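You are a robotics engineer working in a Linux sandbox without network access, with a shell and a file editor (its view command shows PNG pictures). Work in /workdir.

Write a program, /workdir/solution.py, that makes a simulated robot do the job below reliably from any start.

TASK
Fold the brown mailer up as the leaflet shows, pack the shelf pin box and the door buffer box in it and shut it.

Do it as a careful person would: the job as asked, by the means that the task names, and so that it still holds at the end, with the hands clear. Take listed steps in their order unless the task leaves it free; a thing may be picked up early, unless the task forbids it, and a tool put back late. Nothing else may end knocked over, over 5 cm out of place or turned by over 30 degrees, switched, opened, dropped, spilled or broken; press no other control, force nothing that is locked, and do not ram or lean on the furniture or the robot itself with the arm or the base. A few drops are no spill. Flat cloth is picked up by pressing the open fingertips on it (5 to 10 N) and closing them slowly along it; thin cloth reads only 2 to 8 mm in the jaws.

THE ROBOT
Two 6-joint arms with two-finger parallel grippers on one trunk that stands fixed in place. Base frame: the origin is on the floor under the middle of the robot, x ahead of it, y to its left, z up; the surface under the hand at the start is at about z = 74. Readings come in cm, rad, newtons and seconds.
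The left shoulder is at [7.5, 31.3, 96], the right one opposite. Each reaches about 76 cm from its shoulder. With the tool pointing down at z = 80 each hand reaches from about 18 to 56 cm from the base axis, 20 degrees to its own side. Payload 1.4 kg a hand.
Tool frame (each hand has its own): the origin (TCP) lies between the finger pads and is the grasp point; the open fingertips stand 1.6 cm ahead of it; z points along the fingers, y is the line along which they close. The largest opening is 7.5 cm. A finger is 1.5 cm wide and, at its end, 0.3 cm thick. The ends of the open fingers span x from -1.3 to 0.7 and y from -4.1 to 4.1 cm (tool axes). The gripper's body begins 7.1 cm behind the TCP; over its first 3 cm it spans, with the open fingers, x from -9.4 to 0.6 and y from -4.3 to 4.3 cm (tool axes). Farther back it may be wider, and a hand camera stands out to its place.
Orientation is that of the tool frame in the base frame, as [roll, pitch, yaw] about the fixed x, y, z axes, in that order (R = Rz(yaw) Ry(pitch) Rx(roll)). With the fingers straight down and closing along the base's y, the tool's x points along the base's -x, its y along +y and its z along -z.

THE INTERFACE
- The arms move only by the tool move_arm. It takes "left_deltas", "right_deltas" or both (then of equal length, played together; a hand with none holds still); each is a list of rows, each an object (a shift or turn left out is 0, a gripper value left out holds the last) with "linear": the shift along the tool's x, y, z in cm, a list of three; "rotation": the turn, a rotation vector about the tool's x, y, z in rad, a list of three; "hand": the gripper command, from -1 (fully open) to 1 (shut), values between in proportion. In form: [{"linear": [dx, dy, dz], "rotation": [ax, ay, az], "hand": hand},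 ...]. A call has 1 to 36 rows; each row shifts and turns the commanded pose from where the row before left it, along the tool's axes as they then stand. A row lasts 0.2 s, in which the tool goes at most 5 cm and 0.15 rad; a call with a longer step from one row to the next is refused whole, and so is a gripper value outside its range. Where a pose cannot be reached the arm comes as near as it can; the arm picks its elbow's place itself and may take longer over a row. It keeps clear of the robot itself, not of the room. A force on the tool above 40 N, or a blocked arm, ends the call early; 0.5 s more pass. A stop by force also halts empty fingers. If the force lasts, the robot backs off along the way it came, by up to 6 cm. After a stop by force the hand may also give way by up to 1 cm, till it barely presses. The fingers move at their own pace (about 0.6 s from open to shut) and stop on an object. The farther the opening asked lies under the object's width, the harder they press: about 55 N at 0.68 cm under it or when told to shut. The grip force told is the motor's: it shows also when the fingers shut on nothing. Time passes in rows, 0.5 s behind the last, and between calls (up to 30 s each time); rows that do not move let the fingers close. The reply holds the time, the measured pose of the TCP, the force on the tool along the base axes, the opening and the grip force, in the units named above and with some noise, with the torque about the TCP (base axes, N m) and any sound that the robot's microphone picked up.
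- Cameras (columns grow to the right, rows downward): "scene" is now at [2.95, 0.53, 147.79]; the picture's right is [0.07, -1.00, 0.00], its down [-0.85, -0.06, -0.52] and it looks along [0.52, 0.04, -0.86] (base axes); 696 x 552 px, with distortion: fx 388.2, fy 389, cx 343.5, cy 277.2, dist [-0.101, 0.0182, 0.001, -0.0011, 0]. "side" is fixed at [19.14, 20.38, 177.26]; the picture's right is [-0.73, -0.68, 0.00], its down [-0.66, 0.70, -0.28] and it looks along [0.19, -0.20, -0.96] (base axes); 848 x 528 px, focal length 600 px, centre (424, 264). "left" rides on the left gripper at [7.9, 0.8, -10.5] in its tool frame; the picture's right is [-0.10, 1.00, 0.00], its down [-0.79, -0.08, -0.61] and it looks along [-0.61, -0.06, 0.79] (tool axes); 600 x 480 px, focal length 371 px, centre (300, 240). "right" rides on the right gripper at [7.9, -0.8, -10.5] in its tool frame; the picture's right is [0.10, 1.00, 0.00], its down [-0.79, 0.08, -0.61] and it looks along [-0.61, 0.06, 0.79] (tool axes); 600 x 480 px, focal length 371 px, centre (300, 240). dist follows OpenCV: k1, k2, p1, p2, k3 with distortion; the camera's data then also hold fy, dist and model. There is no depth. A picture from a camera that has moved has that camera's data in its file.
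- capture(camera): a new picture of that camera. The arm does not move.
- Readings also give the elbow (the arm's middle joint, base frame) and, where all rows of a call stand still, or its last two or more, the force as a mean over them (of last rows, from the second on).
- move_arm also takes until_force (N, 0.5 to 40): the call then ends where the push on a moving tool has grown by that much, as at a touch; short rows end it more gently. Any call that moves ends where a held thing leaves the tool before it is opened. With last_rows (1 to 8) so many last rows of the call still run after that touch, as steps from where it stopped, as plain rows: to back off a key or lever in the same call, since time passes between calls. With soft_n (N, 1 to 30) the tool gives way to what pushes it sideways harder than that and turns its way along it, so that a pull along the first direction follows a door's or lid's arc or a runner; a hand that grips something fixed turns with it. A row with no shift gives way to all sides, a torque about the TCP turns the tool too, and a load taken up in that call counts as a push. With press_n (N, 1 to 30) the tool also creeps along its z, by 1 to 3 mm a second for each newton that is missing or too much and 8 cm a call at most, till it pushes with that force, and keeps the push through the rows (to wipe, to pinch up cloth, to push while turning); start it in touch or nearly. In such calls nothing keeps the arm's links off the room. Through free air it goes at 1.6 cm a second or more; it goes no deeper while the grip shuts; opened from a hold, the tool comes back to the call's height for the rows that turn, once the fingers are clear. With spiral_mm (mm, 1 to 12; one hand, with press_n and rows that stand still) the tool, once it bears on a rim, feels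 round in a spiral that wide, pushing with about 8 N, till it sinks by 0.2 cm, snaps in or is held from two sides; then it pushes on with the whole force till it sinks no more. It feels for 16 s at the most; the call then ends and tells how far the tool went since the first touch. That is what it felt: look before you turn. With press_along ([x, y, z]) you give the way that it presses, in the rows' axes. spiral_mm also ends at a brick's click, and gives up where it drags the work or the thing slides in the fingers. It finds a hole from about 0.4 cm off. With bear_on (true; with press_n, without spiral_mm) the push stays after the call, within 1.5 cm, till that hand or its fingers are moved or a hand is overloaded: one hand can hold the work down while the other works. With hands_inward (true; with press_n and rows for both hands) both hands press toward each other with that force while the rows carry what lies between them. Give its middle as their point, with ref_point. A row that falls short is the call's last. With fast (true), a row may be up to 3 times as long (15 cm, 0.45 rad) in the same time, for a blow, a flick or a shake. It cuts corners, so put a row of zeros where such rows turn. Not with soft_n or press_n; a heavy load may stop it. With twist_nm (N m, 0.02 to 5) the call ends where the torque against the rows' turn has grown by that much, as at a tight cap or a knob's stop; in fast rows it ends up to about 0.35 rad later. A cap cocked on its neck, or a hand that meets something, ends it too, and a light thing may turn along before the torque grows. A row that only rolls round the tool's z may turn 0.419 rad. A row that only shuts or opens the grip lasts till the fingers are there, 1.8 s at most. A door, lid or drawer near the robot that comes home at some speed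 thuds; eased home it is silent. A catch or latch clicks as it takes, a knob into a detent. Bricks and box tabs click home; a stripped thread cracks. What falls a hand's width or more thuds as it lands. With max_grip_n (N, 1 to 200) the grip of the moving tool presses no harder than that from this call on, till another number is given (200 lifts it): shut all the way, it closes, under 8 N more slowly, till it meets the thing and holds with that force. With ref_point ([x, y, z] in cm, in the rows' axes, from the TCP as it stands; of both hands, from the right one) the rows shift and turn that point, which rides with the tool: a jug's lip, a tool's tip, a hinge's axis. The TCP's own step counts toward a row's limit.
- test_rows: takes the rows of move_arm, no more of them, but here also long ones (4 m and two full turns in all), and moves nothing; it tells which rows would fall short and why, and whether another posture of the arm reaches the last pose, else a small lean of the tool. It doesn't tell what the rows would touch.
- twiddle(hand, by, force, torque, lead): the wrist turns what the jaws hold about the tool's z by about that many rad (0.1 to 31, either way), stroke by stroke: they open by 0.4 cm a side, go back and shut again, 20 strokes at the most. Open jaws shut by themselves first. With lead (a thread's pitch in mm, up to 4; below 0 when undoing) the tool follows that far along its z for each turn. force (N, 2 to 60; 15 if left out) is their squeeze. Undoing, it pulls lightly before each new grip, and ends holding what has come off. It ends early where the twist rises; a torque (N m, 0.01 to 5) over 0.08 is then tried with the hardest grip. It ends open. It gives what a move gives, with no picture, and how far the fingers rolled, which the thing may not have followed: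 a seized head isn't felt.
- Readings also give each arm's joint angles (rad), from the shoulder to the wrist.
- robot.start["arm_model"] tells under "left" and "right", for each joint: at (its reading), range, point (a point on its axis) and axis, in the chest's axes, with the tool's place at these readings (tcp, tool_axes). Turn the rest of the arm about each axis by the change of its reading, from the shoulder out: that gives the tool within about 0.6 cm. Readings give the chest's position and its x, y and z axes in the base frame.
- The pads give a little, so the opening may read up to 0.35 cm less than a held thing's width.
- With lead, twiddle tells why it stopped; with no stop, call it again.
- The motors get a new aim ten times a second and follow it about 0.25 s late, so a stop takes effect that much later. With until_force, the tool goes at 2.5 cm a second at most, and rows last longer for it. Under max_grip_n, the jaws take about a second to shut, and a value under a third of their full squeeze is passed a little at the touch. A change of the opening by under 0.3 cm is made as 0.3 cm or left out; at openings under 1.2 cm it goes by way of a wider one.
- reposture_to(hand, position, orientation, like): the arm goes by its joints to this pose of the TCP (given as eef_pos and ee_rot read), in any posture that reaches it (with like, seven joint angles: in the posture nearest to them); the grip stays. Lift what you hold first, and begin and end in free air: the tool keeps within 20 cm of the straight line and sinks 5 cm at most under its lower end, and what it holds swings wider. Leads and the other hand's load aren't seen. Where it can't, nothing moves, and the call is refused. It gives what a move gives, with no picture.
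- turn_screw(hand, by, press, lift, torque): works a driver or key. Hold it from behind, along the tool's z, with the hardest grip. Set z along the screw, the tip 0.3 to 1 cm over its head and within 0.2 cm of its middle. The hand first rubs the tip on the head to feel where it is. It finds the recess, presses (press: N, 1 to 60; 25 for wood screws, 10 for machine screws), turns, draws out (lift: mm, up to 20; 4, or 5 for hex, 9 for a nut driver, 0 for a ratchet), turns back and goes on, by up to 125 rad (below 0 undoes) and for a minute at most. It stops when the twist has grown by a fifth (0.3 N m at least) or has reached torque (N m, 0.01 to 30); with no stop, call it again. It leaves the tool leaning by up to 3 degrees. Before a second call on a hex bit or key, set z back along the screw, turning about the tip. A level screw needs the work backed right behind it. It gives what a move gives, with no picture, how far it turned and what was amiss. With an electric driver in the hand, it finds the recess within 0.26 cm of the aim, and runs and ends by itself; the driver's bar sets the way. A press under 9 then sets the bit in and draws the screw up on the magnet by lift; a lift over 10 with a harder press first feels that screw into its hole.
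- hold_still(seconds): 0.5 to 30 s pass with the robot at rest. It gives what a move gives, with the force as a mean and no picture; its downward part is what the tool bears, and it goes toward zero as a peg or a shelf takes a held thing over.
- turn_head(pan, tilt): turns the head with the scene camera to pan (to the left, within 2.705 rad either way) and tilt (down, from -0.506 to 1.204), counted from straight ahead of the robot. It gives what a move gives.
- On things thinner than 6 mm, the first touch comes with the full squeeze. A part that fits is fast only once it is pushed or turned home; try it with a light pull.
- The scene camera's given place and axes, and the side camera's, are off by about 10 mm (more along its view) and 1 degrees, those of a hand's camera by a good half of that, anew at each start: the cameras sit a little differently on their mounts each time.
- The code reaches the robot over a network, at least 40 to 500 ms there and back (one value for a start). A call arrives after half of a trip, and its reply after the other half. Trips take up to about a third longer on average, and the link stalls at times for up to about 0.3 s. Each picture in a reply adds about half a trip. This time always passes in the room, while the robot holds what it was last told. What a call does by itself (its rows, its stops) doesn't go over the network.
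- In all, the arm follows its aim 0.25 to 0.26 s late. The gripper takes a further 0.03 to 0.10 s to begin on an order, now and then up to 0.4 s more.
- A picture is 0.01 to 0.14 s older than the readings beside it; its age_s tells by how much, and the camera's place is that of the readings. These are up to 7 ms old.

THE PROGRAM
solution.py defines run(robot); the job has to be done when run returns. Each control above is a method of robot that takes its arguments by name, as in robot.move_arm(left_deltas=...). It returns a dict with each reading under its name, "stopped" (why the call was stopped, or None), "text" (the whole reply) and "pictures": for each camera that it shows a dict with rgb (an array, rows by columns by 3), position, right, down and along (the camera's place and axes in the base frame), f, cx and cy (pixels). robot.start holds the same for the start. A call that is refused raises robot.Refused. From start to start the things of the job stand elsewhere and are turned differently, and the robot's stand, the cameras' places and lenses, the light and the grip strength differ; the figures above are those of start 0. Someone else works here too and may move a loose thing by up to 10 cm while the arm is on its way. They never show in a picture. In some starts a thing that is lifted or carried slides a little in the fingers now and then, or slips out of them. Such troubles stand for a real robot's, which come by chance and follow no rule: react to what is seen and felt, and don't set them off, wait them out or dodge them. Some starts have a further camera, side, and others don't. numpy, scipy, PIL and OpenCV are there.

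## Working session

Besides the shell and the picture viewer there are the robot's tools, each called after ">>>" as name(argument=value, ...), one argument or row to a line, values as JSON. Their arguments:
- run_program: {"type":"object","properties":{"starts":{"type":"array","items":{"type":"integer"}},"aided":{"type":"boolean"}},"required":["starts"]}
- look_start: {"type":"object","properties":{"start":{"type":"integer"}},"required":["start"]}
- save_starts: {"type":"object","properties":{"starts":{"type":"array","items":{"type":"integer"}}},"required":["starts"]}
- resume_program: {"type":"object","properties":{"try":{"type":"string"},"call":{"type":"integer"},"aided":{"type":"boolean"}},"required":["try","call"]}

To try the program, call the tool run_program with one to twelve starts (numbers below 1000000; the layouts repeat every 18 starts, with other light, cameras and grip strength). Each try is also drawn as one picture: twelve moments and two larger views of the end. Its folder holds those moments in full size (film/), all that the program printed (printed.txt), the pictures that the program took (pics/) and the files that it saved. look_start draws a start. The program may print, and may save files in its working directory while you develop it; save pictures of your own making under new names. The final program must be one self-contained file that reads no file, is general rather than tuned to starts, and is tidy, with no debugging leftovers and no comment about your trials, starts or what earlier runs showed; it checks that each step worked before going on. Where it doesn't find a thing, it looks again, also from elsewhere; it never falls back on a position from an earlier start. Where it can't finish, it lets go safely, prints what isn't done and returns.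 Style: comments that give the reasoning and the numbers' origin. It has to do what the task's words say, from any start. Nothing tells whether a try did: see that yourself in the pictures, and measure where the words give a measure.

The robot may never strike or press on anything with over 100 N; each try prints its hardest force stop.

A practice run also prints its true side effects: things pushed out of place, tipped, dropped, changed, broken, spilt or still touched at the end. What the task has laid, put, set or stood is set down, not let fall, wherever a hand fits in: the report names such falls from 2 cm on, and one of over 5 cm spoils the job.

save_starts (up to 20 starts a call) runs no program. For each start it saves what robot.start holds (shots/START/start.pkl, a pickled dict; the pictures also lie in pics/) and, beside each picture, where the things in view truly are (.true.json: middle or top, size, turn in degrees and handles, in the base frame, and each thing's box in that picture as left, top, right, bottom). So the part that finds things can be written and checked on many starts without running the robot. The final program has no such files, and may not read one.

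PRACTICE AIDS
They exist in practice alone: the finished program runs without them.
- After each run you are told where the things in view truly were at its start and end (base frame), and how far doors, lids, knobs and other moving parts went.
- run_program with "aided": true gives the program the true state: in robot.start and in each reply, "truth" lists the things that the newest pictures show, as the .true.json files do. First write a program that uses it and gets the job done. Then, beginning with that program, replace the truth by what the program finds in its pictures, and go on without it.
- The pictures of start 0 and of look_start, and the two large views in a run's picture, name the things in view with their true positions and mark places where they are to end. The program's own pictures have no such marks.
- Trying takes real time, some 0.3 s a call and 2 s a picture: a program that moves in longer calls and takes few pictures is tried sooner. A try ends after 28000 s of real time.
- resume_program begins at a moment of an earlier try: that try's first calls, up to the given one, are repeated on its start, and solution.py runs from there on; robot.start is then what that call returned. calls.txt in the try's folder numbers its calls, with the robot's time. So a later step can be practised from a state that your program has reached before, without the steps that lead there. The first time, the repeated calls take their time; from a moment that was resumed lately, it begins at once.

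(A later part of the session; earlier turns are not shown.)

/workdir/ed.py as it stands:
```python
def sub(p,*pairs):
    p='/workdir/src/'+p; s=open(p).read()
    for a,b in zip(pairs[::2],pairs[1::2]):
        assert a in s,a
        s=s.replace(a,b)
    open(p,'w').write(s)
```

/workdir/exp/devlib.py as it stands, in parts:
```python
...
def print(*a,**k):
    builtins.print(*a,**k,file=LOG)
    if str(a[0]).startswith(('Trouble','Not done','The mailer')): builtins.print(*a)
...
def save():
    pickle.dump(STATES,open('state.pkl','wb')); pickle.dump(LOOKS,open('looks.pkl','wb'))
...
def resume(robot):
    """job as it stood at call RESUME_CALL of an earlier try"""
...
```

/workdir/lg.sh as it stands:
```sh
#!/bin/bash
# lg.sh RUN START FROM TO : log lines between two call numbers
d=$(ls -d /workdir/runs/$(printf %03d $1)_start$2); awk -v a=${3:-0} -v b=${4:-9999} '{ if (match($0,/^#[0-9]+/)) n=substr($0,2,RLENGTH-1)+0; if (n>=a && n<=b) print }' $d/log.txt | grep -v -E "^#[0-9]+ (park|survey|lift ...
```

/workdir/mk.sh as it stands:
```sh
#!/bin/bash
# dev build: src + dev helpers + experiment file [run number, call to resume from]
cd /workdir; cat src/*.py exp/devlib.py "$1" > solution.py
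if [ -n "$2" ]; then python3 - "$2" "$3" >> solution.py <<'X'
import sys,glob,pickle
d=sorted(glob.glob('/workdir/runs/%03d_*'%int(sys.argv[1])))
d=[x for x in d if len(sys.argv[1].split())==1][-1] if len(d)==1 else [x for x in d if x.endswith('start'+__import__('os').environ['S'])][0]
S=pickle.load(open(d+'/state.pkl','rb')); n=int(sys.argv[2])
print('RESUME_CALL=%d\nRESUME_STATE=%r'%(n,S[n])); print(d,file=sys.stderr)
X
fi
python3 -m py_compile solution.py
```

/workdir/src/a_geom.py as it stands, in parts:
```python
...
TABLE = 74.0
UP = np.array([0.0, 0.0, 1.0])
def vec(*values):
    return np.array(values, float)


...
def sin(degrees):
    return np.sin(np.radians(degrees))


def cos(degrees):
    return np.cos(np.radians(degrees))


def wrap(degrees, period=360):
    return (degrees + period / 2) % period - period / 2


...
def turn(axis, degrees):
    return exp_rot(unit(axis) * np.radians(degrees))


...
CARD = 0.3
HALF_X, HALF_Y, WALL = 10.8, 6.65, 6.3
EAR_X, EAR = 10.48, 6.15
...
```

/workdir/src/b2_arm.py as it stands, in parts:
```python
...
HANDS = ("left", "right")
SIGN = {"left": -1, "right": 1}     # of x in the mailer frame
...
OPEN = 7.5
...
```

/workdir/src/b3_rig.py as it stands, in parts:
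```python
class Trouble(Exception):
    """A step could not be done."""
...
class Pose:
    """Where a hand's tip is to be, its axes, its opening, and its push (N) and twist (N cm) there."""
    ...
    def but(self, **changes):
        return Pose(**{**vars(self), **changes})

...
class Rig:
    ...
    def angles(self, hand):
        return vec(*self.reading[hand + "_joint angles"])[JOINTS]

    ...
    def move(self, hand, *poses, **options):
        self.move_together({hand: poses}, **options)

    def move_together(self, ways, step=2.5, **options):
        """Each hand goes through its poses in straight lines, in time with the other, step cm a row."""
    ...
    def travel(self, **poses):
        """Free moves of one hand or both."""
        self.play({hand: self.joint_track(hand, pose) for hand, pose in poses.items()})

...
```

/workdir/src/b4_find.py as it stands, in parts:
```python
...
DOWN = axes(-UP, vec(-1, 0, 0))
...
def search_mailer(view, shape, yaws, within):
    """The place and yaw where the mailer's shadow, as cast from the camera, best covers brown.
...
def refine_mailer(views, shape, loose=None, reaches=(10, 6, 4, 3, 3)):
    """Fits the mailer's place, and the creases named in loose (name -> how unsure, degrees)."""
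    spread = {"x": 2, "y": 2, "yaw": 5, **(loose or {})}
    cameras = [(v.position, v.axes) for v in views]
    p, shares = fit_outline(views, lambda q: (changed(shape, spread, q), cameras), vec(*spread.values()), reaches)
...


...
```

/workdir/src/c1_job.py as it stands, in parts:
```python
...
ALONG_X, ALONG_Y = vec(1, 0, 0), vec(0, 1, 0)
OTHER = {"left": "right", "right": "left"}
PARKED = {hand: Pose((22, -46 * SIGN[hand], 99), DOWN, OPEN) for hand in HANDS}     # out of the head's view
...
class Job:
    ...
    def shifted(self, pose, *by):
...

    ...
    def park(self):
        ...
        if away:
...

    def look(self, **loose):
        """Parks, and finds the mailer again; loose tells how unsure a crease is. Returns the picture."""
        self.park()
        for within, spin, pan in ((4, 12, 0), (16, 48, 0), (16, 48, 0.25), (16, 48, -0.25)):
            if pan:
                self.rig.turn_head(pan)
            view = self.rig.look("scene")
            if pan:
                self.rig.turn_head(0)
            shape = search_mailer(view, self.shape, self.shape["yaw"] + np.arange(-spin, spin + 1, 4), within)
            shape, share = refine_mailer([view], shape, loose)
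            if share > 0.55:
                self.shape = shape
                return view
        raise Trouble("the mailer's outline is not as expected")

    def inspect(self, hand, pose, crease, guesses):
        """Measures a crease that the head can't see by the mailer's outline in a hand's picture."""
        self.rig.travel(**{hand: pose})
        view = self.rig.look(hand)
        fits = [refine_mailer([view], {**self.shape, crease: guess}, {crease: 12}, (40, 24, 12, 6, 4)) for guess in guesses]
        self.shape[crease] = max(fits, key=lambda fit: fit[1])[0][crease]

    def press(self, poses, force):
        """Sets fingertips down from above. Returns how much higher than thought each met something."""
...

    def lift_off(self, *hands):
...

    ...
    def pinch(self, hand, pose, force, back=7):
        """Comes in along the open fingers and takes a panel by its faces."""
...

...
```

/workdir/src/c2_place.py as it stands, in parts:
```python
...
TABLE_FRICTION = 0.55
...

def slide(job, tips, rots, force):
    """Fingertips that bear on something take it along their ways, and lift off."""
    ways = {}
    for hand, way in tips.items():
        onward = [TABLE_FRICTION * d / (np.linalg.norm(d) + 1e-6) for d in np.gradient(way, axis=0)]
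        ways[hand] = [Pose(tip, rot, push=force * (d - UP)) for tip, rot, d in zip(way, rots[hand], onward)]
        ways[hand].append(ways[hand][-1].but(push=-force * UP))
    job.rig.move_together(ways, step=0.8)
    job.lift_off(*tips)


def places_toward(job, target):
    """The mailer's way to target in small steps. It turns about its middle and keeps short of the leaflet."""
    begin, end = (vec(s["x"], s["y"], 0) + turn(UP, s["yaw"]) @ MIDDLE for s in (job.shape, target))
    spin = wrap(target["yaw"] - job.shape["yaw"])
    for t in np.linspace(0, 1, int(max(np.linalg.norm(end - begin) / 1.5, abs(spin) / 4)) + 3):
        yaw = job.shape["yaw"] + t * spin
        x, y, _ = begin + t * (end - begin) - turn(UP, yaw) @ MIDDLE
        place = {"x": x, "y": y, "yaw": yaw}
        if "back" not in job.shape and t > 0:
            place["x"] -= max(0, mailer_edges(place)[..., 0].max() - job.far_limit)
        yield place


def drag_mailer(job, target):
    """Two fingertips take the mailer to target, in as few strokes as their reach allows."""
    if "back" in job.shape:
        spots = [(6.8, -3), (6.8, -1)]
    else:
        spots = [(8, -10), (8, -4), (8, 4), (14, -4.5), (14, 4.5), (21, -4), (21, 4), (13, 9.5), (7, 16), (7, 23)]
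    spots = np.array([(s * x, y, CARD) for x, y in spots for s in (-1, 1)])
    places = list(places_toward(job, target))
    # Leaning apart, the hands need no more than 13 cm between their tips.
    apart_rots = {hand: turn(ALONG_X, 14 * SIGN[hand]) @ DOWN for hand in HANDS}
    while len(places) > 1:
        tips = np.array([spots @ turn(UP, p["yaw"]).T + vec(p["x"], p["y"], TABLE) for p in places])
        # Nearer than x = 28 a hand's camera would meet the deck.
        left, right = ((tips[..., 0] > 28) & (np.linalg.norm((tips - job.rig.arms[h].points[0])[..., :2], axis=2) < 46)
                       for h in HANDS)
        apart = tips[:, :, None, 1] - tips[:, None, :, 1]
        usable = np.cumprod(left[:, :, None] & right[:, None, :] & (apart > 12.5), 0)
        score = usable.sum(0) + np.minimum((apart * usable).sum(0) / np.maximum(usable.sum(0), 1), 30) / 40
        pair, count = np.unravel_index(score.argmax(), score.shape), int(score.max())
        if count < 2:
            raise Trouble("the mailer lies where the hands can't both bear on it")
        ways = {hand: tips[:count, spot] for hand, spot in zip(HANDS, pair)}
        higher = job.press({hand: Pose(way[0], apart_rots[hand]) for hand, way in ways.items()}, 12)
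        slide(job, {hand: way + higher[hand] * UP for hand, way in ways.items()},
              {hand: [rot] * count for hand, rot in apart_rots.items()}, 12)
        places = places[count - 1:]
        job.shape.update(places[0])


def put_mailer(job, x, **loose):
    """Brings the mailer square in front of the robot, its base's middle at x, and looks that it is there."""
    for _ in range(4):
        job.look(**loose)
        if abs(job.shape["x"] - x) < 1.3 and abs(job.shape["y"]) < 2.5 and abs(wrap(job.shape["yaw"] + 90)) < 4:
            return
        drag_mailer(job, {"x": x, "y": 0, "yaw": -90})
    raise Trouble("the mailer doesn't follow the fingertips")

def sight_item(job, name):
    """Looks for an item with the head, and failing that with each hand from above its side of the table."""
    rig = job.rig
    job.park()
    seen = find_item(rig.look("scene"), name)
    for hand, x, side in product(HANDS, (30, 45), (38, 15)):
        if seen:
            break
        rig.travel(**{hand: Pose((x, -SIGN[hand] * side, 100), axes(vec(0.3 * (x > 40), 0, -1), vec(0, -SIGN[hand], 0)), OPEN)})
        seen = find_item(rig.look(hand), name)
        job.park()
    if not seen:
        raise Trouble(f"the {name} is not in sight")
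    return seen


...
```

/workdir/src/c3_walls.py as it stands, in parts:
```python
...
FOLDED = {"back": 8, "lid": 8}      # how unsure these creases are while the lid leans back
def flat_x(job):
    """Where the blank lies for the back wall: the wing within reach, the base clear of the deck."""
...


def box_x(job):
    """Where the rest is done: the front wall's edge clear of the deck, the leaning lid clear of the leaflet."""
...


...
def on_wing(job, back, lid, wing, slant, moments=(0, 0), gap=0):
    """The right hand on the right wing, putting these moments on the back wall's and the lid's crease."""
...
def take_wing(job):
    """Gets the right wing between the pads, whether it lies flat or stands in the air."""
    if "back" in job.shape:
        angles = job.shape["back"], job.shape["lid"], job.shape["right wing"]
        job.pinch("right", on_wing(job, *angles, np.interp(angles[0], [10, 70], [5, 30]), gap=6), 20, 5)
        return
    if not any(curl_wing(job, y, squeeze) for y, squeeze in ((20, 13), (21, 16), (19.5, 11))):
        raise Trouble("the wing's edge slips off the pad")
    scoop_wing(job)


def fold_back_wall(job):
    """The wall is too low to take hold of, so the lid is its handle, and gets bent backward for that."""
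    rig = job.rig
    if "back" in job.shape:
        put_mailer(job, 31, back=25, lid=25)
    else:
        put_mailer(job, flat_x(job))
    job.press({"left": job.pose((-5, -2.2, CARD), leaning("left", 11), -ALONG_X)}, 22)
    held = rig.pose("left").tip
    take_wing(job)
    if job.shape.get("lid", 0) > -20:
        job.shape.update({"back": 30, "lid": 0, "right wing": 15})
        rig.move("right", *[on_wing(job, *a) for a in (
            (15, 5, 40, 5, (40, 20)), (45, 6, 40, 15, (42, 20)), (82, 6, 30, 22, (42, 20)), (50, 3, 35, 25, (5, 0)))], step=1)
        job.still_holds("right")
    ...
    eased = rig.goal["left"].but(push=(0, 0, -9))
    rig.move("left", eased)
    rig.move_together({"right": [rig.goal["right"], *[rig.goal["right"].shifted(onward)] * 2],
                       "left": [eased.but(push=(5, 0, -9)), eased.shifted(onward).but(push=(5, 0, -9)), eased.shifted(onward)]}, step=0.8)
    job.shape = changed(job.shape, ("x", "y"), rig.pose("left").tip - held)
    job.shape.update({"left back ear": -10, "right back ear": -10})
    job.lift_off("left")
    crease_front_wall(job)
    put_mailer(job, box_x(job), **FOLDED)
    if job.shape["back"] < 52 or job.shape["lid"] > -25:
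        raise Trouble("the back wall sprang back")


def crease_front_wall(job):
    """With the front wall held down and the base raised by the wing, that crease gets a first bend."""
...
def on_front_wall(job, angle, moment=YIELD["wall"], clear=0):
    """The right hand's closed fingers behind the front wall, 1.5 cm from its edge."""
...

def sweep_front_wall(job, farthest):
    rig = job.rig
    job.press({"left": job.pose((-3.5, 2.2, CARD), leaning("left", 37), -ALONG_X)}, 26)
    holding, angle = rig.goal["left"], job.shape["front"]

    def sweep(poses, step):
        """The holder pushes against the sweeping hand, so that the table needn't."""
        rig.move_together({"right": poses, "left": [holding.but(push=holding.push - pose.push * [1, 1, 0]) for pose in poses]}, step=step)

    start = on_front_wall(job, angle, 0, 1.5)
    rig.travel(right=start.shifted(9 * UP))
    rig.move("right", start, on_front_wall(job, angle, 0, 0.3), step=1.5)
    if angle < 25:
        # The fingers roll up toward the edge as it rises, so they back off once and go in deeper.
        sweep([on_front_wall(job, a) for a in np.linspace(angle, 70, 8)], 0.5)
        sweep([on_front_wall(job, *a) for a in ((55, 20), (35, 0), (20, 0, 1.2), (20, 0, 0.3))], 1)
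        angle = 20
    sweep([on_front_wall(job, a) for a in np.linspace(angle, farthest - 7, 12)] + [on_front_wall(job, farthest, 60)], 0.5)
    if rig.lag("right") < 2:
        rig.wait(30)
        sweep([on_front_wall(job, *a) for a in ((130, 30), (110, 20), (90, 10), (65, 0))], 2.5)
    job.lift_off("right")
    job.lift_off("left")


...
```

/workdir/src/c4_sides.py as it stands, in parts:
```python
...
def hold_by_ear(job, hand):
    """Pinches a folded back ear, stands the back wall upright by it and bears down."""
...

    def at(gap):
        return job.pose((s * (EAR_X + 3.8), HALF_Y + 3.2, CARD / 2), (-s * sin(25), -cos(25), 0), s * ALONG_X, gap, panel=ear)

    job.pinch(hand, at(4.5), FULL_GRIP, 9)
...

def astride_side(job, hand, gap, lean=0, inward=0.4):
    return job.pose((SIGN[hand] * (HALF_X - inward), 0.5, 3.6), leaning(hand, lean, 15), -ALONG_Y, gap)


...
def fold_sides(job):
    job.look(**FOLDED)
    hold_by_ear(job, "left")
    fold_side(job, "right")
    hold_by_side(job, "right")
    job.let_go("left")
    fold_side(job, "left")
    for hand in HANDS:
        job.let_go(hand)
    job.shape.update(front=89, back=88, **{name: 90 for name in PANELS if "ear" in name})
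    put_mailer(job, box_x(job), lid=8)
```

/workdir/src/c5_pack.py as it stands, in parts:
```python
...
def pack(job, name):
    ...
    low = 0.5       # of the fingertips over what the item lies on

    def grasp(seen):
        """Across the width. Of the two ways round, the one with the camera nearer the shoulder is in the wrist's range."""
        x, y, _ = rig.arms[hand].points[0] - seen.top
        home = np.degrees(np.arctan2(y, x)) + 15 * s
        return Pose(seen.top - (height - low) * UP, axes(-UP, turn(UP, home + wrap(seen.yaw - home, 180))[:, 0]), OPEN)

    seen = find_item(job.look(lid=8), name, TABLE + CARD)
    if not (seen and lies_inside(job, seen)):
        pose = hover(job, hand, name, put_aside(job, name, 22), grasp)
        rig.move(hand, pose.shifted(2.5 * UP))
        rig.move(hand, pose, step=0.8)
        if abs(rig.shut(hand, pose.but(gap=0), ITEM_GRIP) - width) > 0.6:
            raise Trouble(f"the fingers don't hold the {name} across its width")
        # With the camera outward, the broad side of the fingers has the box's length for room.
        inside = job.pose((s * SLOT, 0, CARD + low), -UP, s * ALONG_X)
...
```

```bash
cd /workdir; for s in 0 13 4 6; do echo "== $s"; W=140 ./lg.sh 52 $s 45 | grep -E "STEP|LOOK|INSPECT|Trouble|TEXT" | grep -v "s\[.*move the" | cut -c1-150; done
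```

```text
== 0
  LOOK 29.8 1.3 -98 | T 30.4 0.2 -100
  LOOK 29.9 0.3 -93 | T 30.5 -0.9 -95
  LOOK 42.0 0.9 -97 f12 b73 l-40 E0,-10,0,-10 W0,18 | T 42.9 -0.7 -99 f12 b74 l-40 W0,19
  LOOK 41.4 0.1 -95 f12 b73 l-41 E0,-10,0,-10 W0,18 | T 42.2 -1.5 -97 f12 b72 l-40 W0,19
  LOOK 41.4 -0.0 -94 f12 b72 l-41 E0,-10,0,-10 W0,18 | T 42.2 -1.6 -96 f12 b72 l-40 W0,19
  LOOK 41.4 -0.1 -94 f12 b72 l-41 E0,-10,0,-10 W0,18 | T 42.2 -1.7 -96 f12 b72 l-40 W0,19
STEP fold up the front wall #112 t291 T 42.2 -1.7 -96 f12 b72 l-40 W0,19 s[38.4, 38.9, 74.9]140 d[35.9, -41.7, 74.9]25
  LOOK 41.6 -0.2 -93 f12 b73 l-42 E-10,-10,-10,-10 W0,18 | T 42.3 -1.8 -95 f85 b72 l-40 E-7,-1,-7,-1 W0,19
  INSPECT front 85.4 | T 42.3 -1.8 -95 f85 b72 l-40 E-7,-1,-7,-1 W0,19
STEP fold in the ears #130 t370 T 42.3 -1.8 -95 f85 b72 l-40 E-7,-1,-7,-1 W0,19 s[38.4, 38.9, 74.9]140 d[35.9, -41.7, 74.9]25
  LOOK 41.6 -0.2 -93 f85 b73 l-43 E-10,-10,-10,-10 W0,18 | T 42.3 -1.8 -95 f85 b72 l-40 E-7,-1,-7,-1 W0,19
  LOOK 41.6 -0.2 -93 f85 b63 l-43 E-10,-10,83,83 W0,18 | T 42.3 -1.8 -95 f75 b60 l-40 E-7,-1,86,84 W0,19
STEP fold the sides over and click them home #167 t512 T 42.3 -1.8 -95 f75 b58 l-40 E86,86,86,84 W0,19 s[38.4, 38.9, 74.9]140 d[35.9, -41.7,
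  LOOK 41.6 -0.2 -93 f85 b60 l-42 E83,83,83,83 W0,18 | T 42.3 -1.8 -95 f75 b58 l-40 E86,86,86,84 W0,19
Trouble while trying to fold the sides over and click them home: the left hand can't reach [47.9 10.9 87.8]
STEP fold the sides over and click them home #170 t518 T 42.3 -1.8 -95 f75 b58 l-40 E86,86,86,84 W0,19 s[38.4, 38.9, 74.9]140 d[35.9, -41.7,
  LOOK 41.6 -0.2 -93 f85 b59 l-41 E83,83,83,83 W0,18 | T 42.3 -1.8 -95 f75 b58 l-40 E86,86,86,84 W0,19
Trouble while trying to fold the sides over and click them home: the left hand can't reach [48.  10.9 87.8]
== 13
  LOOK 28.0 0.5 -86 | T 27.7 0.7 -86
  LOOK 28.8 0.2 -88 | T 28.5 0.4 -88
  LOOK 41.0 0.6 -92 f12 b72 l-40 E0,-10,0,-10 W0,18 | T 40.9 0.9 -91 f11 b74 l-40 W0,19
STEP fold up the front wall #93 t250 T 40.9 0.9 -91 f11 b74 l-40 W0,19 s[36.0, 40.6, 74.9]66 d[47.2, -44.2, 74.9]169
Trouble while trying to fold up the front wall: the mailer's outline is not as expected
STEP fold up the front wall #116 t334 T 41.0 0.9 -91 f87 b74 l-40 E-11,-1,-11,-1 W0,19 s[36.0, 40.6, 74.9]66 d[47.2, -44.2, 74.9]169
Trouble while trying to fold up the front wall: the mailer's outline is not as expected
== 4
STEP fold up the back wall #50 t111 T 30.3 -1.3 -91 s[37.7, 40.0, 74.9]-72 d[34.9, -40.7, 74.9]4
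  LOOK 29.2 -1.2 -91 | T 30.3 -1.3 -91
  LOOK 41.7 -0.7 -98 f12 b68 l-39 E0,-10,0,-10 W0,18 | T 43.0 -0.8 -98 f12 b67 l-37 W0,17
  LOOK 41.7 -0.7 -98 f12 b68 l-39 E0,-10,0,-10 W0,18 | T 42.9 -0.8 -98 f12 b67 l-37 W0,17
  LOOK 41.7 -0.6 -98 f12 b69 l-39 E0,-10,0,-10 W0,18 | T 42.9 -0.7 -98 f12 b67 l-37 W0,17
  LOOK 41.6 -0.6 -98 f12 b68 l-39 E0,-10,0,-10 W0,18 | T 42.9 -0.7 -98 f12 b67 l-37 W0,17
Trouble while trying to fold up the back wall: the mailer doesn't follow the fingertips
STEP fold up the back wall #118 t324 T 42.9 -0.7 -98 f12 b67 l-37 W0,17 s[37.7, 40.0, 74.9]-72 d[34.9, -40.7, 74.9]4
  LOOK 41.6 -0.6 -98 f12 b68 l-40 E0,-10,0,-10 W0,18 | T 42.9 -0.7 -98 f12 b67 l-37 W0,17
  LOOK 33.1 0.2 -92 f12 b65 l-41 E0,-10,0,-10 W0,18 | T 34.1 0.2 -92 f12 b64 l-37 W0,17
  LOOK 31.8 0.2 -90 f12 b65 l-41 E0,-10,0,-10 W0,18 | T 32.9 0.1 -91 f12 b63 l-37 W0,17
Trouble while trying to fold up the back wall: the right hand can't reach [ 49.2 -16.9  85.9]
== 6
STEP fold up the back wall #58 t117 T 43.3 -4.9 108 s[39.0, 39.7, 74.9]5 d[35.9, -41.4, 74.9]-87
  LOOK 43.2 -4.2 109 | T 43.3 -4.9 108
Trouble while trying to fold up the back wall: the mailer's outline is not as expected
STEP fold up the back wall #86 t174 T 35.0 3.8 -158 s[39.0, 39.7, 74.9]5 d[35.9, -41.4, 74.9]-87
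Trouble while trying to fold up the back wall: the mailer's outline is not as expected
```

```bash
cd /workdir; W=170 ./lg.sh 52 0 131 166 | grep -E "sweep_ear|wait" | sed 's/sweep_ear<fold_ears//; s/T 42.3 -1.8 -95//; s/W0,19//; s/g0.00//' | head -26; echo; W=190 ./lg.sh 52 4 85 100 | grep -E "drag" | sed 's/g0.00//g' | head -8;  echo; W=190 ./lg.sh 52 6 58 85 | grep -E "slide" | sed 's/g0.00//g'
```

```text
#136  r 20.1,10.9,11.5 e0.5,-0.0,0.2 F-0,-7,0  |  f85 b72 l-40 E-7,-1,-7,-1 
#137  r 14.8,10.9,3.7 e0.1,-0.0,0.4 F0,-2,1  |  f85 b71 l-40 E-7,-1,-7,-1 
#138  r 7.1,6.0,4.9 e-0.1,1.0,0.6 F1,-2,1  |  f85 b60 l-40 E-7,-1,-7,141 
#139 wait 10 |  f85 b60 l-40 E-7,-1,-7,141 
#140  r 13.2,4.5,4.7 e0.3,0.2,0.2 F-0,-2,-0  |  f85 b60 l-40 E-7,-1,-7,84 
#141  r 16.2,4.6,10.6 e0.2,0.3,0.1 F-1,2,-3  |  f85 b60 l-40 E-7,-1,-7,84 
#142  r 19.7,-9.9,9.7 e0.0,0.2,0.4 F0,3,-0  |  f85 b60 l-40 E-7,-1,-7,84 
#143  r 14.7,-10.2,1.6 e0.0,-0.2,0.2 F2,-3,1  |  f85 b60 l-40 E-7,-1,-7,84 
#144  r 7.2,-4.8,4.0 e-0.1,-0.6,0.1 F-0,4,-2  |  f75 b60 l-40 E-7,-1,145,84 
#145 wait 10 |  f75 b60 l-40 E-7,-1,145,84 
#146  r 13.0,-3.3,2.5 e0.0,-0.0,0.2 F-2,3,-1  |  f75 b60 l-40 E-7,-1,86,84 
#147  r 16.2,-3.2,8.2 e0.3,0.1,-0.1 F-1,0,-2  |  f75 b60 l-40 E-7,-1,86,84 
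#154  l -19.7,11.9,11.4 e-0.0,0.1,0.5 F-0,2,1  |  f75 b60 l-40 E-7,-1,86,84 
#155  l -14.5,12.1,2.9 e0.2,0.3,0.0 F-0,7,-2  |  f75 b60 l-40 E-7,-1,86,84 
#156  l -7.1,6.5,4.9 e0.2,0.7,0.4 F-2,-6,2  |  f75 b59 l-40 E-7,144,86,84 
#157 wait 10 |  f75 b58 l-40 E-7,144,86,84 
#158  l -12.8,5.4,5.0 e0.1,0.3,0.2 F-0,-5,1  |  f75 b58 l-40 E-7,86,86,84 
#159  l -16.0,5.1,10.7 e-0.0,-0.0,-0.2 F1,1,-2  |  f75 b58 l-40 E-7,86,86,84 
#160  l -19.5,-10.1,9.3 e0.2,-0.1,-0.0 F-0,3,-1  |  f75 b58 l-40 E-7,86,86,84 
#161  l -14.6,-10.0,1.6 e0.1,0.1,0.2 F-0,-2,0  |  f75 b58 l-40 E-7,86,86,84 
#162  l -7.0,-4.6,4.0 e0.2,-0.4,0.1 F0,4,-2  |  f75 b58 l-40 E145,86,86,84 
#163 wait 10 |  f75 b58 l-40 E145,86,86,84 
#164  l -12.7,-3.5,2.2 e0.2,-0.2,-0.1 F1,3,-2  |  f75 b58 l-40 E86,86,86,84 
#165  l -15.9,-3.2,8.2 e0.1,0.1,-0.1 F1,0,-3  |  f75 b58 l-40 E86,86,86,84 

#86 press<drag_mailer l -6.9,-3.2,9.6 e-0.1,-0.2,0.3 F-0,-0,1  r 7.1,-1.3,9.2 e0.3,-0.2,-0.1 F3,-5,-0  | T 43.0 -0.8 -98 f12 b67 l-37 W0,17
#87 press<drag_mailer l -6.8,-3.2,1.9 e-0.0,-0.2,0.4 F-1,-0,1  r 7.1,-1.0,1.5 e0.3,-0.0,0.0 F0,-0,1  | T 43.0 -0.8 -98 f12 b67 l-37 W0,17
#88 press<drag_mailer l -7.0,-3.3,0.2 e-0.2,-0.3,-0.1 F1,1,10  r 6.9,-1.0,0.3 e0.1,-0.0,0.0 F2,-1,15  | T 43.0 -0.8 -98 f12 b67 l-37 W0,17
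#89 slide<drag_mailer l -6.9,-3.7,0.3 e0.0,1.0,0.1 F-2,-0,10  r 6.6,-1.0,0.4 e0.3,-0.2,0.0 F-1,2,14  | T 42.9 -0.8 -98 f12 b67 l-37 W0,17
#93 press<drag_mailer l -6.7,-3.3,9.6 e0.1,-0.3,0.3 F-1,-3,1  r 7.2,-0.9,9.0 e0.4,0.1,-0.3 F3,-5,1  | T 42.9 -0.8 -98 f12 b67 l-37 W0,17
#94 press<drag_mailer l -6.7,-2.9,1.8 e0.1,0.1,0.3 F-1,-5,2  r 7.0,-0.8,1.6 e0.2,0.2,0.1 F0,-0,2  | T 42.9 -0.8 -98 f12 b67 l-37 W0,17
#95 press<drag_mailer l -6.7,-3.0,0.3 e0.1,-0.0,0.0 F-1,-2,10  r 6.9,-1.0,0.2 e0.1,-0.0,-0.1 F1,2,15  | T 42.9 -0.8 -98 f12 b67 l-37 W0,17
#96 slide<drag_mailer l -6.7,-3.8,0.3 e0.2,0.9,-0.0 F-1,-2,11  r 6.9,-1.0,0.3 e0.6,-0.2,0.0 F1,3,16  | T 42.9 -0.7 -98 f12 b67 l-37 W0,17

#64 slide<drag_mailer l 15.3,9.3,0.1 e-0.4,-1.1,0.1 F-0,-3,18  r -8.2,2.7,0.3 e-0.3,0.8,0.1 F-2,2,16  | T 39.9 1.8 157
#70 slide<drag_mailer l 5.9,-6.8,-0.0 e-2.0,-0.0,0.1 F-5,-4,24  r -4.8,14.6,0.4 e1.9,1.2,0.1 F-2,2,18  | T 36.0 3.8 -168
#75 slide<drag_mailer l -13.8,1.6,-0.0 e-0.3,0.9,-0.0 F-1,-1,14  r 20.8,8.7,0.2 e0.4,-0.8,0.0 F0,1,14  | T 35.0 3.8 -158
```

```bash
cd /workdir
python3 - <<'E'
from ed import sub
s=open('src/c2_place.py').read()
a=s.index('def slide('); b=s.index('def places_toward'); c=s.index('def drag_mailer'); d=s.index('def sight_item')
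s=s[:a]+'''def slide(job, tips, rots, force):
    """Fingertips that bear on something take it along their ways, and lift off."""
    rig, ways = job.rig, {}
    for hand, way in tips.items():
        onward = [TABLE_FRICTION * d / (np.linalg.norm(d) + 1e-6) for d in np.gradient(way, axis=0)]
        ways[hand] = [Pose(tip, rot, push=force * (d - UP)) for tip, rot, d in zip(way, rots[hand], onward)]
    rig.move_together(ways, step=0.8)
    # The soft arms trail behind, so they are sent on by what is missing.
    missing = {hand: (way[-1] - rig.pose(hand).tip) * [1, 1, 0] for hand, way in tips.items()}
    rig.move_together({hand: [rig.goal[hand].shifted(by), rig.goal[hand].but(push=-force * UP)]
                       for hand, by in missing.items()}, step=0.4)
    job.lift_off(*tips)


'''+s[b:c]+'''def drag_mailer(job, target):
    """Two fingertips take the mailer toward target, as far as their reach allows.

    A stiff panel rubs with its corners, so the tips have to stand far apart to turn it."""
    spots = [(14, -4.5), (14, 4.5), (21, -4), (21, 4)]
    if "back" not in job.shape:
        spots += [(8, -10), (14, -9), (8, -4), (8, 4), (14, 9), (7, 16), (12.5, 20), (7, 23), (6, 29)]
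    spots = np.array([(s * x, y, CARD) for x, y in spots for s in (-1, 1)])
    places = list(places_toward(job, target))
    tips = np.array([spots @ turn(UP, p["yaw"]).T + vec(p["x"], p["y"], TABLE) for p in places])
    # Nearer than x = 28 a hand's camera would meet the deck. Leaning apart, the hands need 13 cm between their tips.
    left, right = ((tips[..., 0] > 28) & (np.linalg.norm((tips - job.rig.arms[h].points[0])[..., :2], axis=2) < 46) for h in HANDS)
    usable = np.cumprod(left[:, :, None] & right[:, None, :] & (tips[:, :, None, 1] - tips[:, None, :, 1] > 12.5), 0).sum(0)
    apart = np.linalg.norm(spots[:, None] - spots, axis=2)
    pair = np.unravel_index(np.argmax((usable - 1) * np.minimum(apart, 30) ** 2 + apart), usable.shape)
    count = usable[pair]
    if count < 2:
        raise Trouble("the mailer lies where the hands can't both bear on it")
    ways = {hand: tips[:count, spot] for hand, spot in zip(HANDS, pair)}
    rots = {hand: turn(ALONG_X, 14 * SIGN[hand]) @ DOWN for hand in HANDS}
    higher = job.press({hand: Pose(way[0], rots[hand]) for hand, way in ways.items()}, 11)
    slide(job, {hand: way + higher[hand] * UP for hand, way in ways.items()}, {hand: [rots[hand]] * count for hand in HANDS}, 11)
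    job.shape.update(places[count - 1])


def put_mailer(job, x, slack=1.0, **loose):
    """Brings the mailer square in front of the robot, its base's middle at x, and looks that it is there."""
    for _ in range(10):
        job.look(**loose)
        if max(abs(job.shape["x"] - x) / 1.3, abs(job.shape["y"]) / 2.5, abs(wrap(job.shape["yaw"] + 90)) / 4) < slack:
            return
        drag_mailer(job, {"x": x, "y": 0, "yaw": -90})
    raise Trouble("the mailer doesn't follow the fingertips")


'''+s[d:]
open('src/c2_place.py','w').write(s)

sub('c1_job.py','''    def look(self, **loose):
        """Parks, and finds the mailer again; loose tells how unsure a crease is. Returns the picture."""
        self.park()
        for within, spin, pan in ((4, 12, 0), (16, 48, 0), (16, 48, 0.25), (16, 48, -0.25)):''',
'''    def look(self, guesses=({},), **loose):
        """Parks, and finds the mailer again. Returns the picture.

        guesses are the ways that it may stand folded, and loose tells how unsure a crease is."""
        self.park()
        for within, spin, pan in ((4, 12, 0), (16, 48, 0), (25, 180, 0.25), (25, 180, -0.25)):''',
'''            shape = search_mailer(view, self.shape, self.shape["yaw"] + np.arange(-spin, spin + 1, 4), within)
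            shape, share = refine_mailer([view], shape, loose)
            if share > 0.55:''','''            yaws = self.shape["yaw"] + np.arange(-spin, spin + 1, 4)
            fits = [refine_mailer([view], search_mailer(view, {**self.shape, **guess}, yaws, within), loose) for guess in guesses]
            shape, share = max(fits, key=lambda fit: fit[1])
            if share > 0.55:''')

sub('c3_walls.py','''        job.pinch("right", on_wing(job, *angles, np.interp(angles[0], [10, 70], [5, 30]), gap=6), 20, 5)''',
'''        job.pinch("right", on_wing(job, *angles, 0, gap=6), 20, 5)''',
'''def fold_back_wall(job):
    """The wall is too low to take hold of, so the lid is its handle, and gets bent backward for that."""
    rig = job.rig
    if "back" in job.shape:
        put_mailer(job, 31, back=25, lid=25)
    else:
''','''def back_wall_stands(job):
    job.look([{"back": back, "lid": lid} for back, lid in ((72, -40), (45, -20), (40, 0), (20, 0), (0, 0))], **FOLDED)
    return job.shape["back"] > 52 and job.shape["lid"] < -25


def fold_back_wall(job):
    """The wall is too low to take hold of, so the lid is its handle, and gets bent backward for that."""
    rig = job.rig
    if "back" in job.shape:
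        if back_wall_stands(job):
            return
        put_mailer(job, flat_x(job), **FOLDED)
    else:
''','''    put_mailer(job, box_x(job), **FOLDED)
    if job.shape["back"] < 52 or job.shape["lid"] > -25:
''','''    if not back_wall_stands(job):
''',
'''        sweep_front_wall(job, farthest)
        job.shape.update({"left front ear": -10, "right front ear": -10})
        job.look(**FOLDED)
        job.inspect("right", job.pose((11, 0, 15), -UP, ALONG_X, OPEN), "front", (20, 45, 70, 90))
''','''        put_mailer(job, box_x(job), 1.3, **FOLDED)
        if job.shape.get("front", 0) < 6:
            take_wing(job)
            crease_front_wall(job)
            job.look(**FOLDED)
        sweep_front_wall(job, farthest)
        job.shape.update({"left front ear": -10, "right front ear": -10})
        job.inspect("right", job.pose((11, 0, 15), -UP, ALONG_X, OPEN), "front", (5, 25, 45, 70, 90))
''')
sub('c4_sides.py','''    def at(gap):
        return job.pose((s * (EAR_X + 3.8), HALF_Y + 3.2, CARD / 2), (-s * sin(25), -cos(25), 0), s * ALONG_X, gap, panel=ear)
''','''    # The wrist doesn't reach far enough to follow a wall that has sagged.
    forward = turn(ALONG_X, max(85 - job.shape["back"], 0))

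    def at(gap):
        pose = job.pose((s * (EAR_X + 3.8), HALF_Y + 3.2, CARD / 2), (-s * sin(25), -cos(25), 0), s * ALONG_X, gap, panel=ear)
        rot = turn(UP, job.shape["yaw"])
        return pose.but(rot=rot @ forward @ rot.T @ pose.rot)
''','''def astride_side(''','''def right_front_wall(job):
    """Folding the ears has pushed the front wall out a little, and its crease's friction keeps it there."""
    start = on_front_wall(job, 65, 0, 1)
    job.rig.travel(right=start.shifted(7 * UP))
    job.rig.move("right", start)
    job.rig.move("right", *[on_front_wall(job, *a) for a in ((75, 5), (90, 15), (96, 18), (90, 0), (65, 0))], step=0.6)
    job.lift_off("right")


def astride_side(''','''    hold_by_ear(job, "left")
''','''    hold_by_ear(job, "left")
    right_front_wall(job)
''','''    put_mailer(job, box_x(job), lid=8)''','''    job.look(lid=8)''')
E
echo 'def run(robot): steps(resume(robot),5,99,1)' > exp/k.py; ./mk.sh exp/all.py; python3 dry.py 0 6 | cut -c1-150 | grep -v -E "sweep_front"; S=0 ./mk.sh exp/k.py 52 167
```

```text
0 park:757<survey:53 marg 4.4 lj4
0 curl_wing:1061<<genexpr>:1095<take_wing:1095 hands 6.3 
0 scoop_wing:1072<take_wing:1097<fold_back_wall:1116 hands 6.8 
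0 fold_back_wall:1135 card 0.5 lbody/lid
0 fold_front_wall:1216 hands 2.7 
0 sweep_ear:1242<fold_ears:1256 hands 6.9 
0 right_front_wall:1280<fold_sides:1360 hands 6.6 
0 right_front_wall:1281<fold_sides:1360 hands 6.5 
0 right_front_wall:1282<fold_sides:1360 hands 6.5 
0 lift_off:794<right_front_wall:1283<fold_sides:1360 hands 6.5 
0 crease_wing:1454<crease_flaps:1485 hands 5.7 
0 pinch:808<hold_by_front:1432<crease_flaps:1487 hands 6.7 
0 shut:482<shut_on_card:797<pinch:809 hands 6.7 
0 hold_by_front:1433<crease_flaps:1487 hands 6.7 
0 let_go:814<crease_flaps:1488 hands 6.7 
0 crease_wing:1454<crease_flaps:1489 hands 5.3 
0 crease_tuck:1474<crease_flaps:1490 card 0.0 rbody/tuck | hands 3.3 
0 let_go:814<crease_tuck:1475<crease_flaps:1490 hands 6.1 
0 lower_lid:1508<shut_lid:1544 card 0.0 rbody/tuck
0 lower_lid:1510<shut_lid:1544 card 0.4 rbody/tuck
0 tuck_in:1531<shut_lid:1546 hands 3.5 
0 tuck_in:1532<shut_lid:1546 card 0.8 lbody/lid | hands 3.4 
0 tuck_in:1534<shut_lid:1546 card 0.8 lbody/lid | hands 3.6 
0 tuck_in:1535<shut_lid:1546 card 0.8 lbody/lid | hands 4.1 
0 tuck_in:1536<shut_lid:1546 card 0.0 rbody/tuck | hands 4.1 
0 lift_off:794<tuck_in:1537<shut_lid:1546 card 0.0 rbody/tuck | hands 4.5 
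0 park:757<shut_lid:1547 hands 3.9 
0 dry ok, about 653 s
6 dry ok, about 736 s/workdir/runs/052_start0
```

```bash
cd /workdir; python3 - <<'E'
from ed import sub
sub('c1_job.py','''        self.rig.travel(**{hand: pose})
        view = self.rig.look(hand)''','''        self.rig.travel(**{OTHER[hand]: PARKED[OTHER[hand]]})
        self.rig.travel(**{hand: pose})
        view = self.rig.look(hand)''')
E
S=0 ./mk.sh exp/k.py 52 167
```

```text
/workdir/runs/052_start0
```

>>> resume_program(
  try="052_start0",
  call=167,
  aided=true,
)

```text
start 0: the program ran to its end; ended at 637 s after 43 calls; force stops 0; side effects: none; picture: runs/053_start0/film.png
truly, at the start (base frame, cm): brown mailer middle [31.7, 6.2, 74.1], turned -125.0 degrees; shelf pin box middle [38.4, 38.9, 74.9], turned 140.0 degrees; brown mailer inside top [32.0, 5.9, 74.3], turned -125.0 degrees; door buffer box middle [43.2, -28.3, 74.9], turned 30.0 degrees; brown mailer right back ear middle [31.9, -10.4, 74.1], turned to 0.0 degrees (shut 90.0, open 0.0); brown mailer right outer wall middle [23.7, -5.3, 74.1], turned to 0.0 degrees (shut 90.0, open 0.0); brown mailer right wall top middle [21.7, -8.2, 74.1], turned to 0.0 degrees (shut 90.0, open 0.0); brown mailer right lid wing middle [40.9, -14.9, 74.1], turned to 0.0 degrees (shut 90.0, open 0.0); brown mailer back wall middle [39.7, 0.6, 74.1], turned to -0.0 degrees (shut 90.0, open 0.0); brown mailer right inner wall middle [19.7, -11.0, 74.1], turned to 0.0 degrees (shut 90.0, open 0.0); brown mailer lid middle [47.6, -4.9, 74.1], turned to -0.0 degrees (shut 90.0, open 0.0); brown mailer right front ear middle [16.0, 0.6, 74.1], turned to -0.0 degrees (shut 90.0, open 0.0); brown mailer front wall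 middle [23.7, 11.8, 74.1], turned to 0.0 degrees (shut 90.0, open 0.0); brown mailer tuck flap middle [55.3, -10.3, 74.1], turned to -0.0 degrees (shut 90.0, open 0.0); brown mailer left back ear middle [47.3, 11.7, 74.1], turned to 0.0 degrees (shut 90.0, open 0.0); brown mailer left lid wing middle [54.7, 4.9, 74.1], turned to 0.0 degrees (shut 90.0, open 0.0)
truly, at the end (base frame, cm): brown mailer middle [42.5, -2.2, 74.1], turned -98.0 degrees; shelf pin box middle [38.4, 38.9, 74.9], turned 140.0 degrees; brown mailer inside top [42.9, -2.3, 74.3], turned -98.0 degrees; door buffer box middle [35.9, -41.7, 74.9], turned 25.0 degrees; brown mailer right wall top middle [40.4, -16.7, 79.5], turned to 49.8 degrees (shut 90.0, open 0.0); brown mailer left inner wall middle [45.5, 18.5, 74.2], turned to -0.0 degrees (shut 90.0, open 0.0); brown mailer right inner wall middle [40.9, -13.7, 80.6], turned to 62.2 degrees (shut 90.0, open 0.0); brown mailer right outer wall middle [40.7, -14.9, 76.6], turned to 51.9 degrees (shut 90.0, open 0.0); brown mailer right front ear middle [37.1, -12.3, 77.4], turned to 86.1 degrees (shut 90.0, open 0.0)
truly, parts that move: brown mailer right back ear turns from 90 (shut) to 0 (open) degrees: 0 at the start, -13.1 to 141.2 on the way, 83.8 at the end; brown mailer right outer wall turns from 90 (shut) to 0 (open) degrees: 0 at the start, 0 to 90.4 on the way, 51.9 at the end; brown mailer right wall top turns from 90 (shut) to 0 (open) degrees: 0 at the start, -0.1 to 99 on the way, 49.8 at the end; brown mailer right lid wing turns from 90 (shut) to 0 (open) degrees: 0 at the start, 0 to 35.7 on the way, 19.1 at the end; brown mailer back wall turns from 90 (shut) to 0 (open) degrees: -0 at the start, -0 to 141.2 on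 the way, 77.8 at the end; brown mailer right inner wall turns from 90 (shut) to 0 (open) degrees: 0 at the start, 0 to 114.7 on the way, 62.2 at the end; brown mailer lid turns from 90 (shut) to 0 (open) degrees: -0 at the start, -76.2 to 3.1 on the way, -40.8 at the end; brown mailer right front ear turns from 90 (shut) to 0 (open) degrees: -0 at the start, -18.1 to 144.6 on the way, 86.1 at the end
Trouble while trying to fold the sides over and click them home: the right side's tabs didn't click home
```

```bash
cd /workdir; cat > l.sh <<'E'
#!/bin/bash
# l.sh RUN START FROM TO [grep -v pattern]: compact log
W=260 ./lg.sh $1 $2 ${3:-0} ${4:-9999} | grep -v -E "retreat|${5:-^zzz}" | python3 -c "
import sys,re
last={}
for l in sys.stdin:
    l=l.rstrip()
    if l.startswith('#') and '| T ' in l:
        a,b=l.split('| T '); w=b.split(); cur={'pos':' '.join(w[:3])}
        for x in w[3:]: cur[re.match('[A-Za-z]+',x).group()]=x
        d=[v for k,v in cur.items() if last.get(k)!=v]+[k+'0' for k in last if k not in cur]; last=cur
        l=re.sub(r'<\S+','',a).replace(' g0.00','')+'| '+' '.join(d)
    elif l.startswith('#'): l=re.sub(r'<\S+','',l)
    print(l[:175])
"
E
chmod +x l.sh; ./l.sh 53 0 | head -70
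```

```text
#168 wait 0.5 | 42.3 -1.8 -95 f75 b58 l-40 E86,86,86,84 W0,19
STEP fold the sides over and click them home #168 t513 T 42.3 -1.8 -95 f75 b58 l-40 E86,86,86,84 W0,19 s[38.4, 38.9, 74.9]140 d[35.9, -41.7, 74.9]25
  LOOK 41.6 -0.2 -93 f85 b60 l-42 E83,83,83,83 W0,18 | T 42.3 -1.8 -95 f75 b58 l-40 E86,86,86,84 W0,19
#171 pinch l -11.3,2.1,13.4 e0.1,0.1,0.2 F-2,-3,0 g4.49 | 
#172 pinch l -10.9,5.0,5.0 e0.0,0.0,0.2 F-2,-3,1 g4.49 | 
#173 shut l -10.7,5.3,5.1 e0.2,0.3,0.3 F-2,-3,1 g0.21 | 42.0 -1.3 -99 b60 E86,88,86,84
#174 hold_by_ear l -10.2,3.2,3.7 e0.5,0.4,0.3 F0,2,8 g0.21 | 42.0 -1.2 -100 b90 E86,93,86,84
#175 right_front_wall r 4.3,-10.7,11.5 e0.3,0.3,0.3 F3,-3,-1 | 
#176 right_front_wall r 4.0,-10.9,4.6 e0.0,0.1,0.4 F-0,-0,2 | 
#177 right_front_wall r 4.1,-9.8,4.4 e0.1,0.1,0.2 F-1,2,-1 | 42.6 -1.6 -97 f86 E86,90,86,84
#179 fold_side l -11.0,3.2,3.6 e0.2,0.4,0.3 F2,3,1 g0.21 | 42.7 -1.6 -97 E86,88,86,84 L6,0,0 tilt6
#180 fold_side r 26.7,0.7,7.8 e0.5,0.2,0.1 F0,-2,2 | 
#181 fold_side r 22.9,0.5,0.8 e0.2,-0.0,0.1 F2,3,-2 | 
#182 fold_side l -10.5,3.1,3.5 e0.3,0.2,0.2 F-3,-0,8 g0.21 r 21.8,0.6,2.7 e-0.1,0.1,0.5 F2,2,-4 | 42.7 -1.5 -97 E86,89,86,84 R14,8,7 L0 tilt0
#183 fold_side r 13.9,0.7,11.1 e-0.4,0.2,0.5 F4,-3,0 g5.46 | 42.6 -1.5 -97 E86,89,89,89 R83,8,7
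#184 fold_side r 9.3,0.7,4.0 e-0.2,0.2,0.8 F-0,-0,6 g2.79 | 42.4 -1.4 -98 E86,90,91,90 R90,99,45
#185 snap_tabs r 9.7,0.5,3.9 e-0.3,-0.0,0.3 F-2,4,0 g1.51 | E86,91,90,90 R89,86,80
#186 snap_tabs r 10.1,0.4,3.9 e-0.3,-0.1,0.3 F4,0,6 g1.09 | 42.4 -1.7 -98 E86,90,90,90 R90,70,104
#187 snap_tabs r 10.1,0.5,3.9 e-0.3,0.0,0.3 F1,-2,2 g2.58 | E86,90,89,90 R88,71,87
#188 snap_tabs r 10.0,0.6,3.8 e-0.4,0.1,0.2 F-5,4,-2 g2.60 | R88,72,84
#189 snap_tabs r 10.3,0.5,3.8 e-0.1,0.0,0.2 F0,-1,-0 g1.28 | 42.4 -1.7 -97 E86,90,90,90 R89,75,96
#190 snap_tabs r 10.5,0.8,3.9 e0.1,0.3,0.3 F-2,3,3 g0.88 | 42.5 -1.7 -97 E86,89,90,90 R90,68,112
#191 snap_tabs r 10.4,0.8,3.9 e0.0,0.3,0.3 F-3,2,0 g2.58 | E86,89,89,90 R88,69,90
#192 snap_tabs r 10.1,0.8,3.8 e-0.3,0.3,0.2 F-4,4,-2 g2.58 | R88,69,86
#193 snap_tabs r 10.5,0.7,3.7 e0.1,0.2,0.1 F0,-2,-1 g1.28 | 42.5 -1.8 -97 E86,89,90,90 R89,73,100
#194 snap_tabs r 10.5,0.9,3.9 e0.1,0.4,0.3 F-2,2,4 g0.86 | 42.6 -1.8 -96 E86,88,90,90 R90,65,115
#195 snap_tabs r 10.4,0.9,3.9 e0.0,0.4,0.3 F-3,2,2 g2.56 | E86,88,89,90 R88,67,92
#196 snap_tabs r 10.3,0.8,3.8 e-0.1,0.3,0.2 F-3,5,-0 g2.56 | R88,67,90
#197 snap_tabs r 10.5,0.7,3.7 e0.1,0.2,0.1 F0,-3,-0 g1.13 | 42.6 -1.9 -96 E86,88,90,90 R90,71,103
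#198 snap_tabs r 10.6,0.7,3.7 e0.2,0.2,0.1 F-3,3,2 g0.88 | R90,71,109
#199 snap_tabs r 10.5,0.7,3.7 e0.1,0.2,0.1 F-0,-1,1 g2.58 | E86,88,89,90 R88,69,91
#200 snap_tabs r 10.3,0.7,3.6 e-0.1,0.2,0.0 F-3,5,-2 g2.60 | R88,68,86
#201 snap_tabs r 10.5,0.6,3.6 e0.1,0.1,0.0 F-1,-3,0 g1.41 | E86,88,90,90 R89,74,99
#202 snap_tabs r 10.6,0.7,3.9 e0.2,0.2,0.3 F-4,5,2 g0.86 | 42.6 -2.0 -96 R90,66,114
#203 snap_tabs r 10.4,0.6,3.7 e0.0,0.1,0.1 F-2,3,0 g2.58 | E86,88,89,90 R88,66,92
Trouble while trying to fold the sides over and click them home: the right side's tabs didn't click home
#210 wait 0.5 | 42.5 -2.2 -98 f85 b78 l-41 E86,86,86,84 R52,50,62
END ['fold the sides over and click them home', 'pack the shelf pin box', 'pack the door buffer box', "fold in the lid's wings and tuck", 'shut the lid'] #210 t637 T 42.5 -2.2
```

```bash
cd /workdir
cat > exp/k.py <<'E'
def run(robot):
    job=resume(robot); rig=job.rig; hand='right'
    def at(*a): return astride_side(job,hand,*a)
    def down(p,z,f): return p.shifted(-z*UP).but(push=-f*UP)
    rig.move(hand,*[at(0,0)]*4,max_grip_n=14)
    rig.move(hand,down(at(0,0),0,15),step=.3)
    rig.move(hand,down(at(0,0),0.3,24),step=.15)
    rig.move(hand,down(at(0,0),0.8,24),step=.15)
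    rig.move(hand,down(at(0,-4),1.3,24),step=.15)
    rig.move(hand,down(at(0,0),1.3,0),step=.5)
    rig.move(hand,*[down(at(2.6),1.3,0)]*4,max_grip_n=200); print(rig.clicks)
    save()
E
./mk.sh exp/k.py 53 186
```

```text
/workdir/runs/053_start0
```

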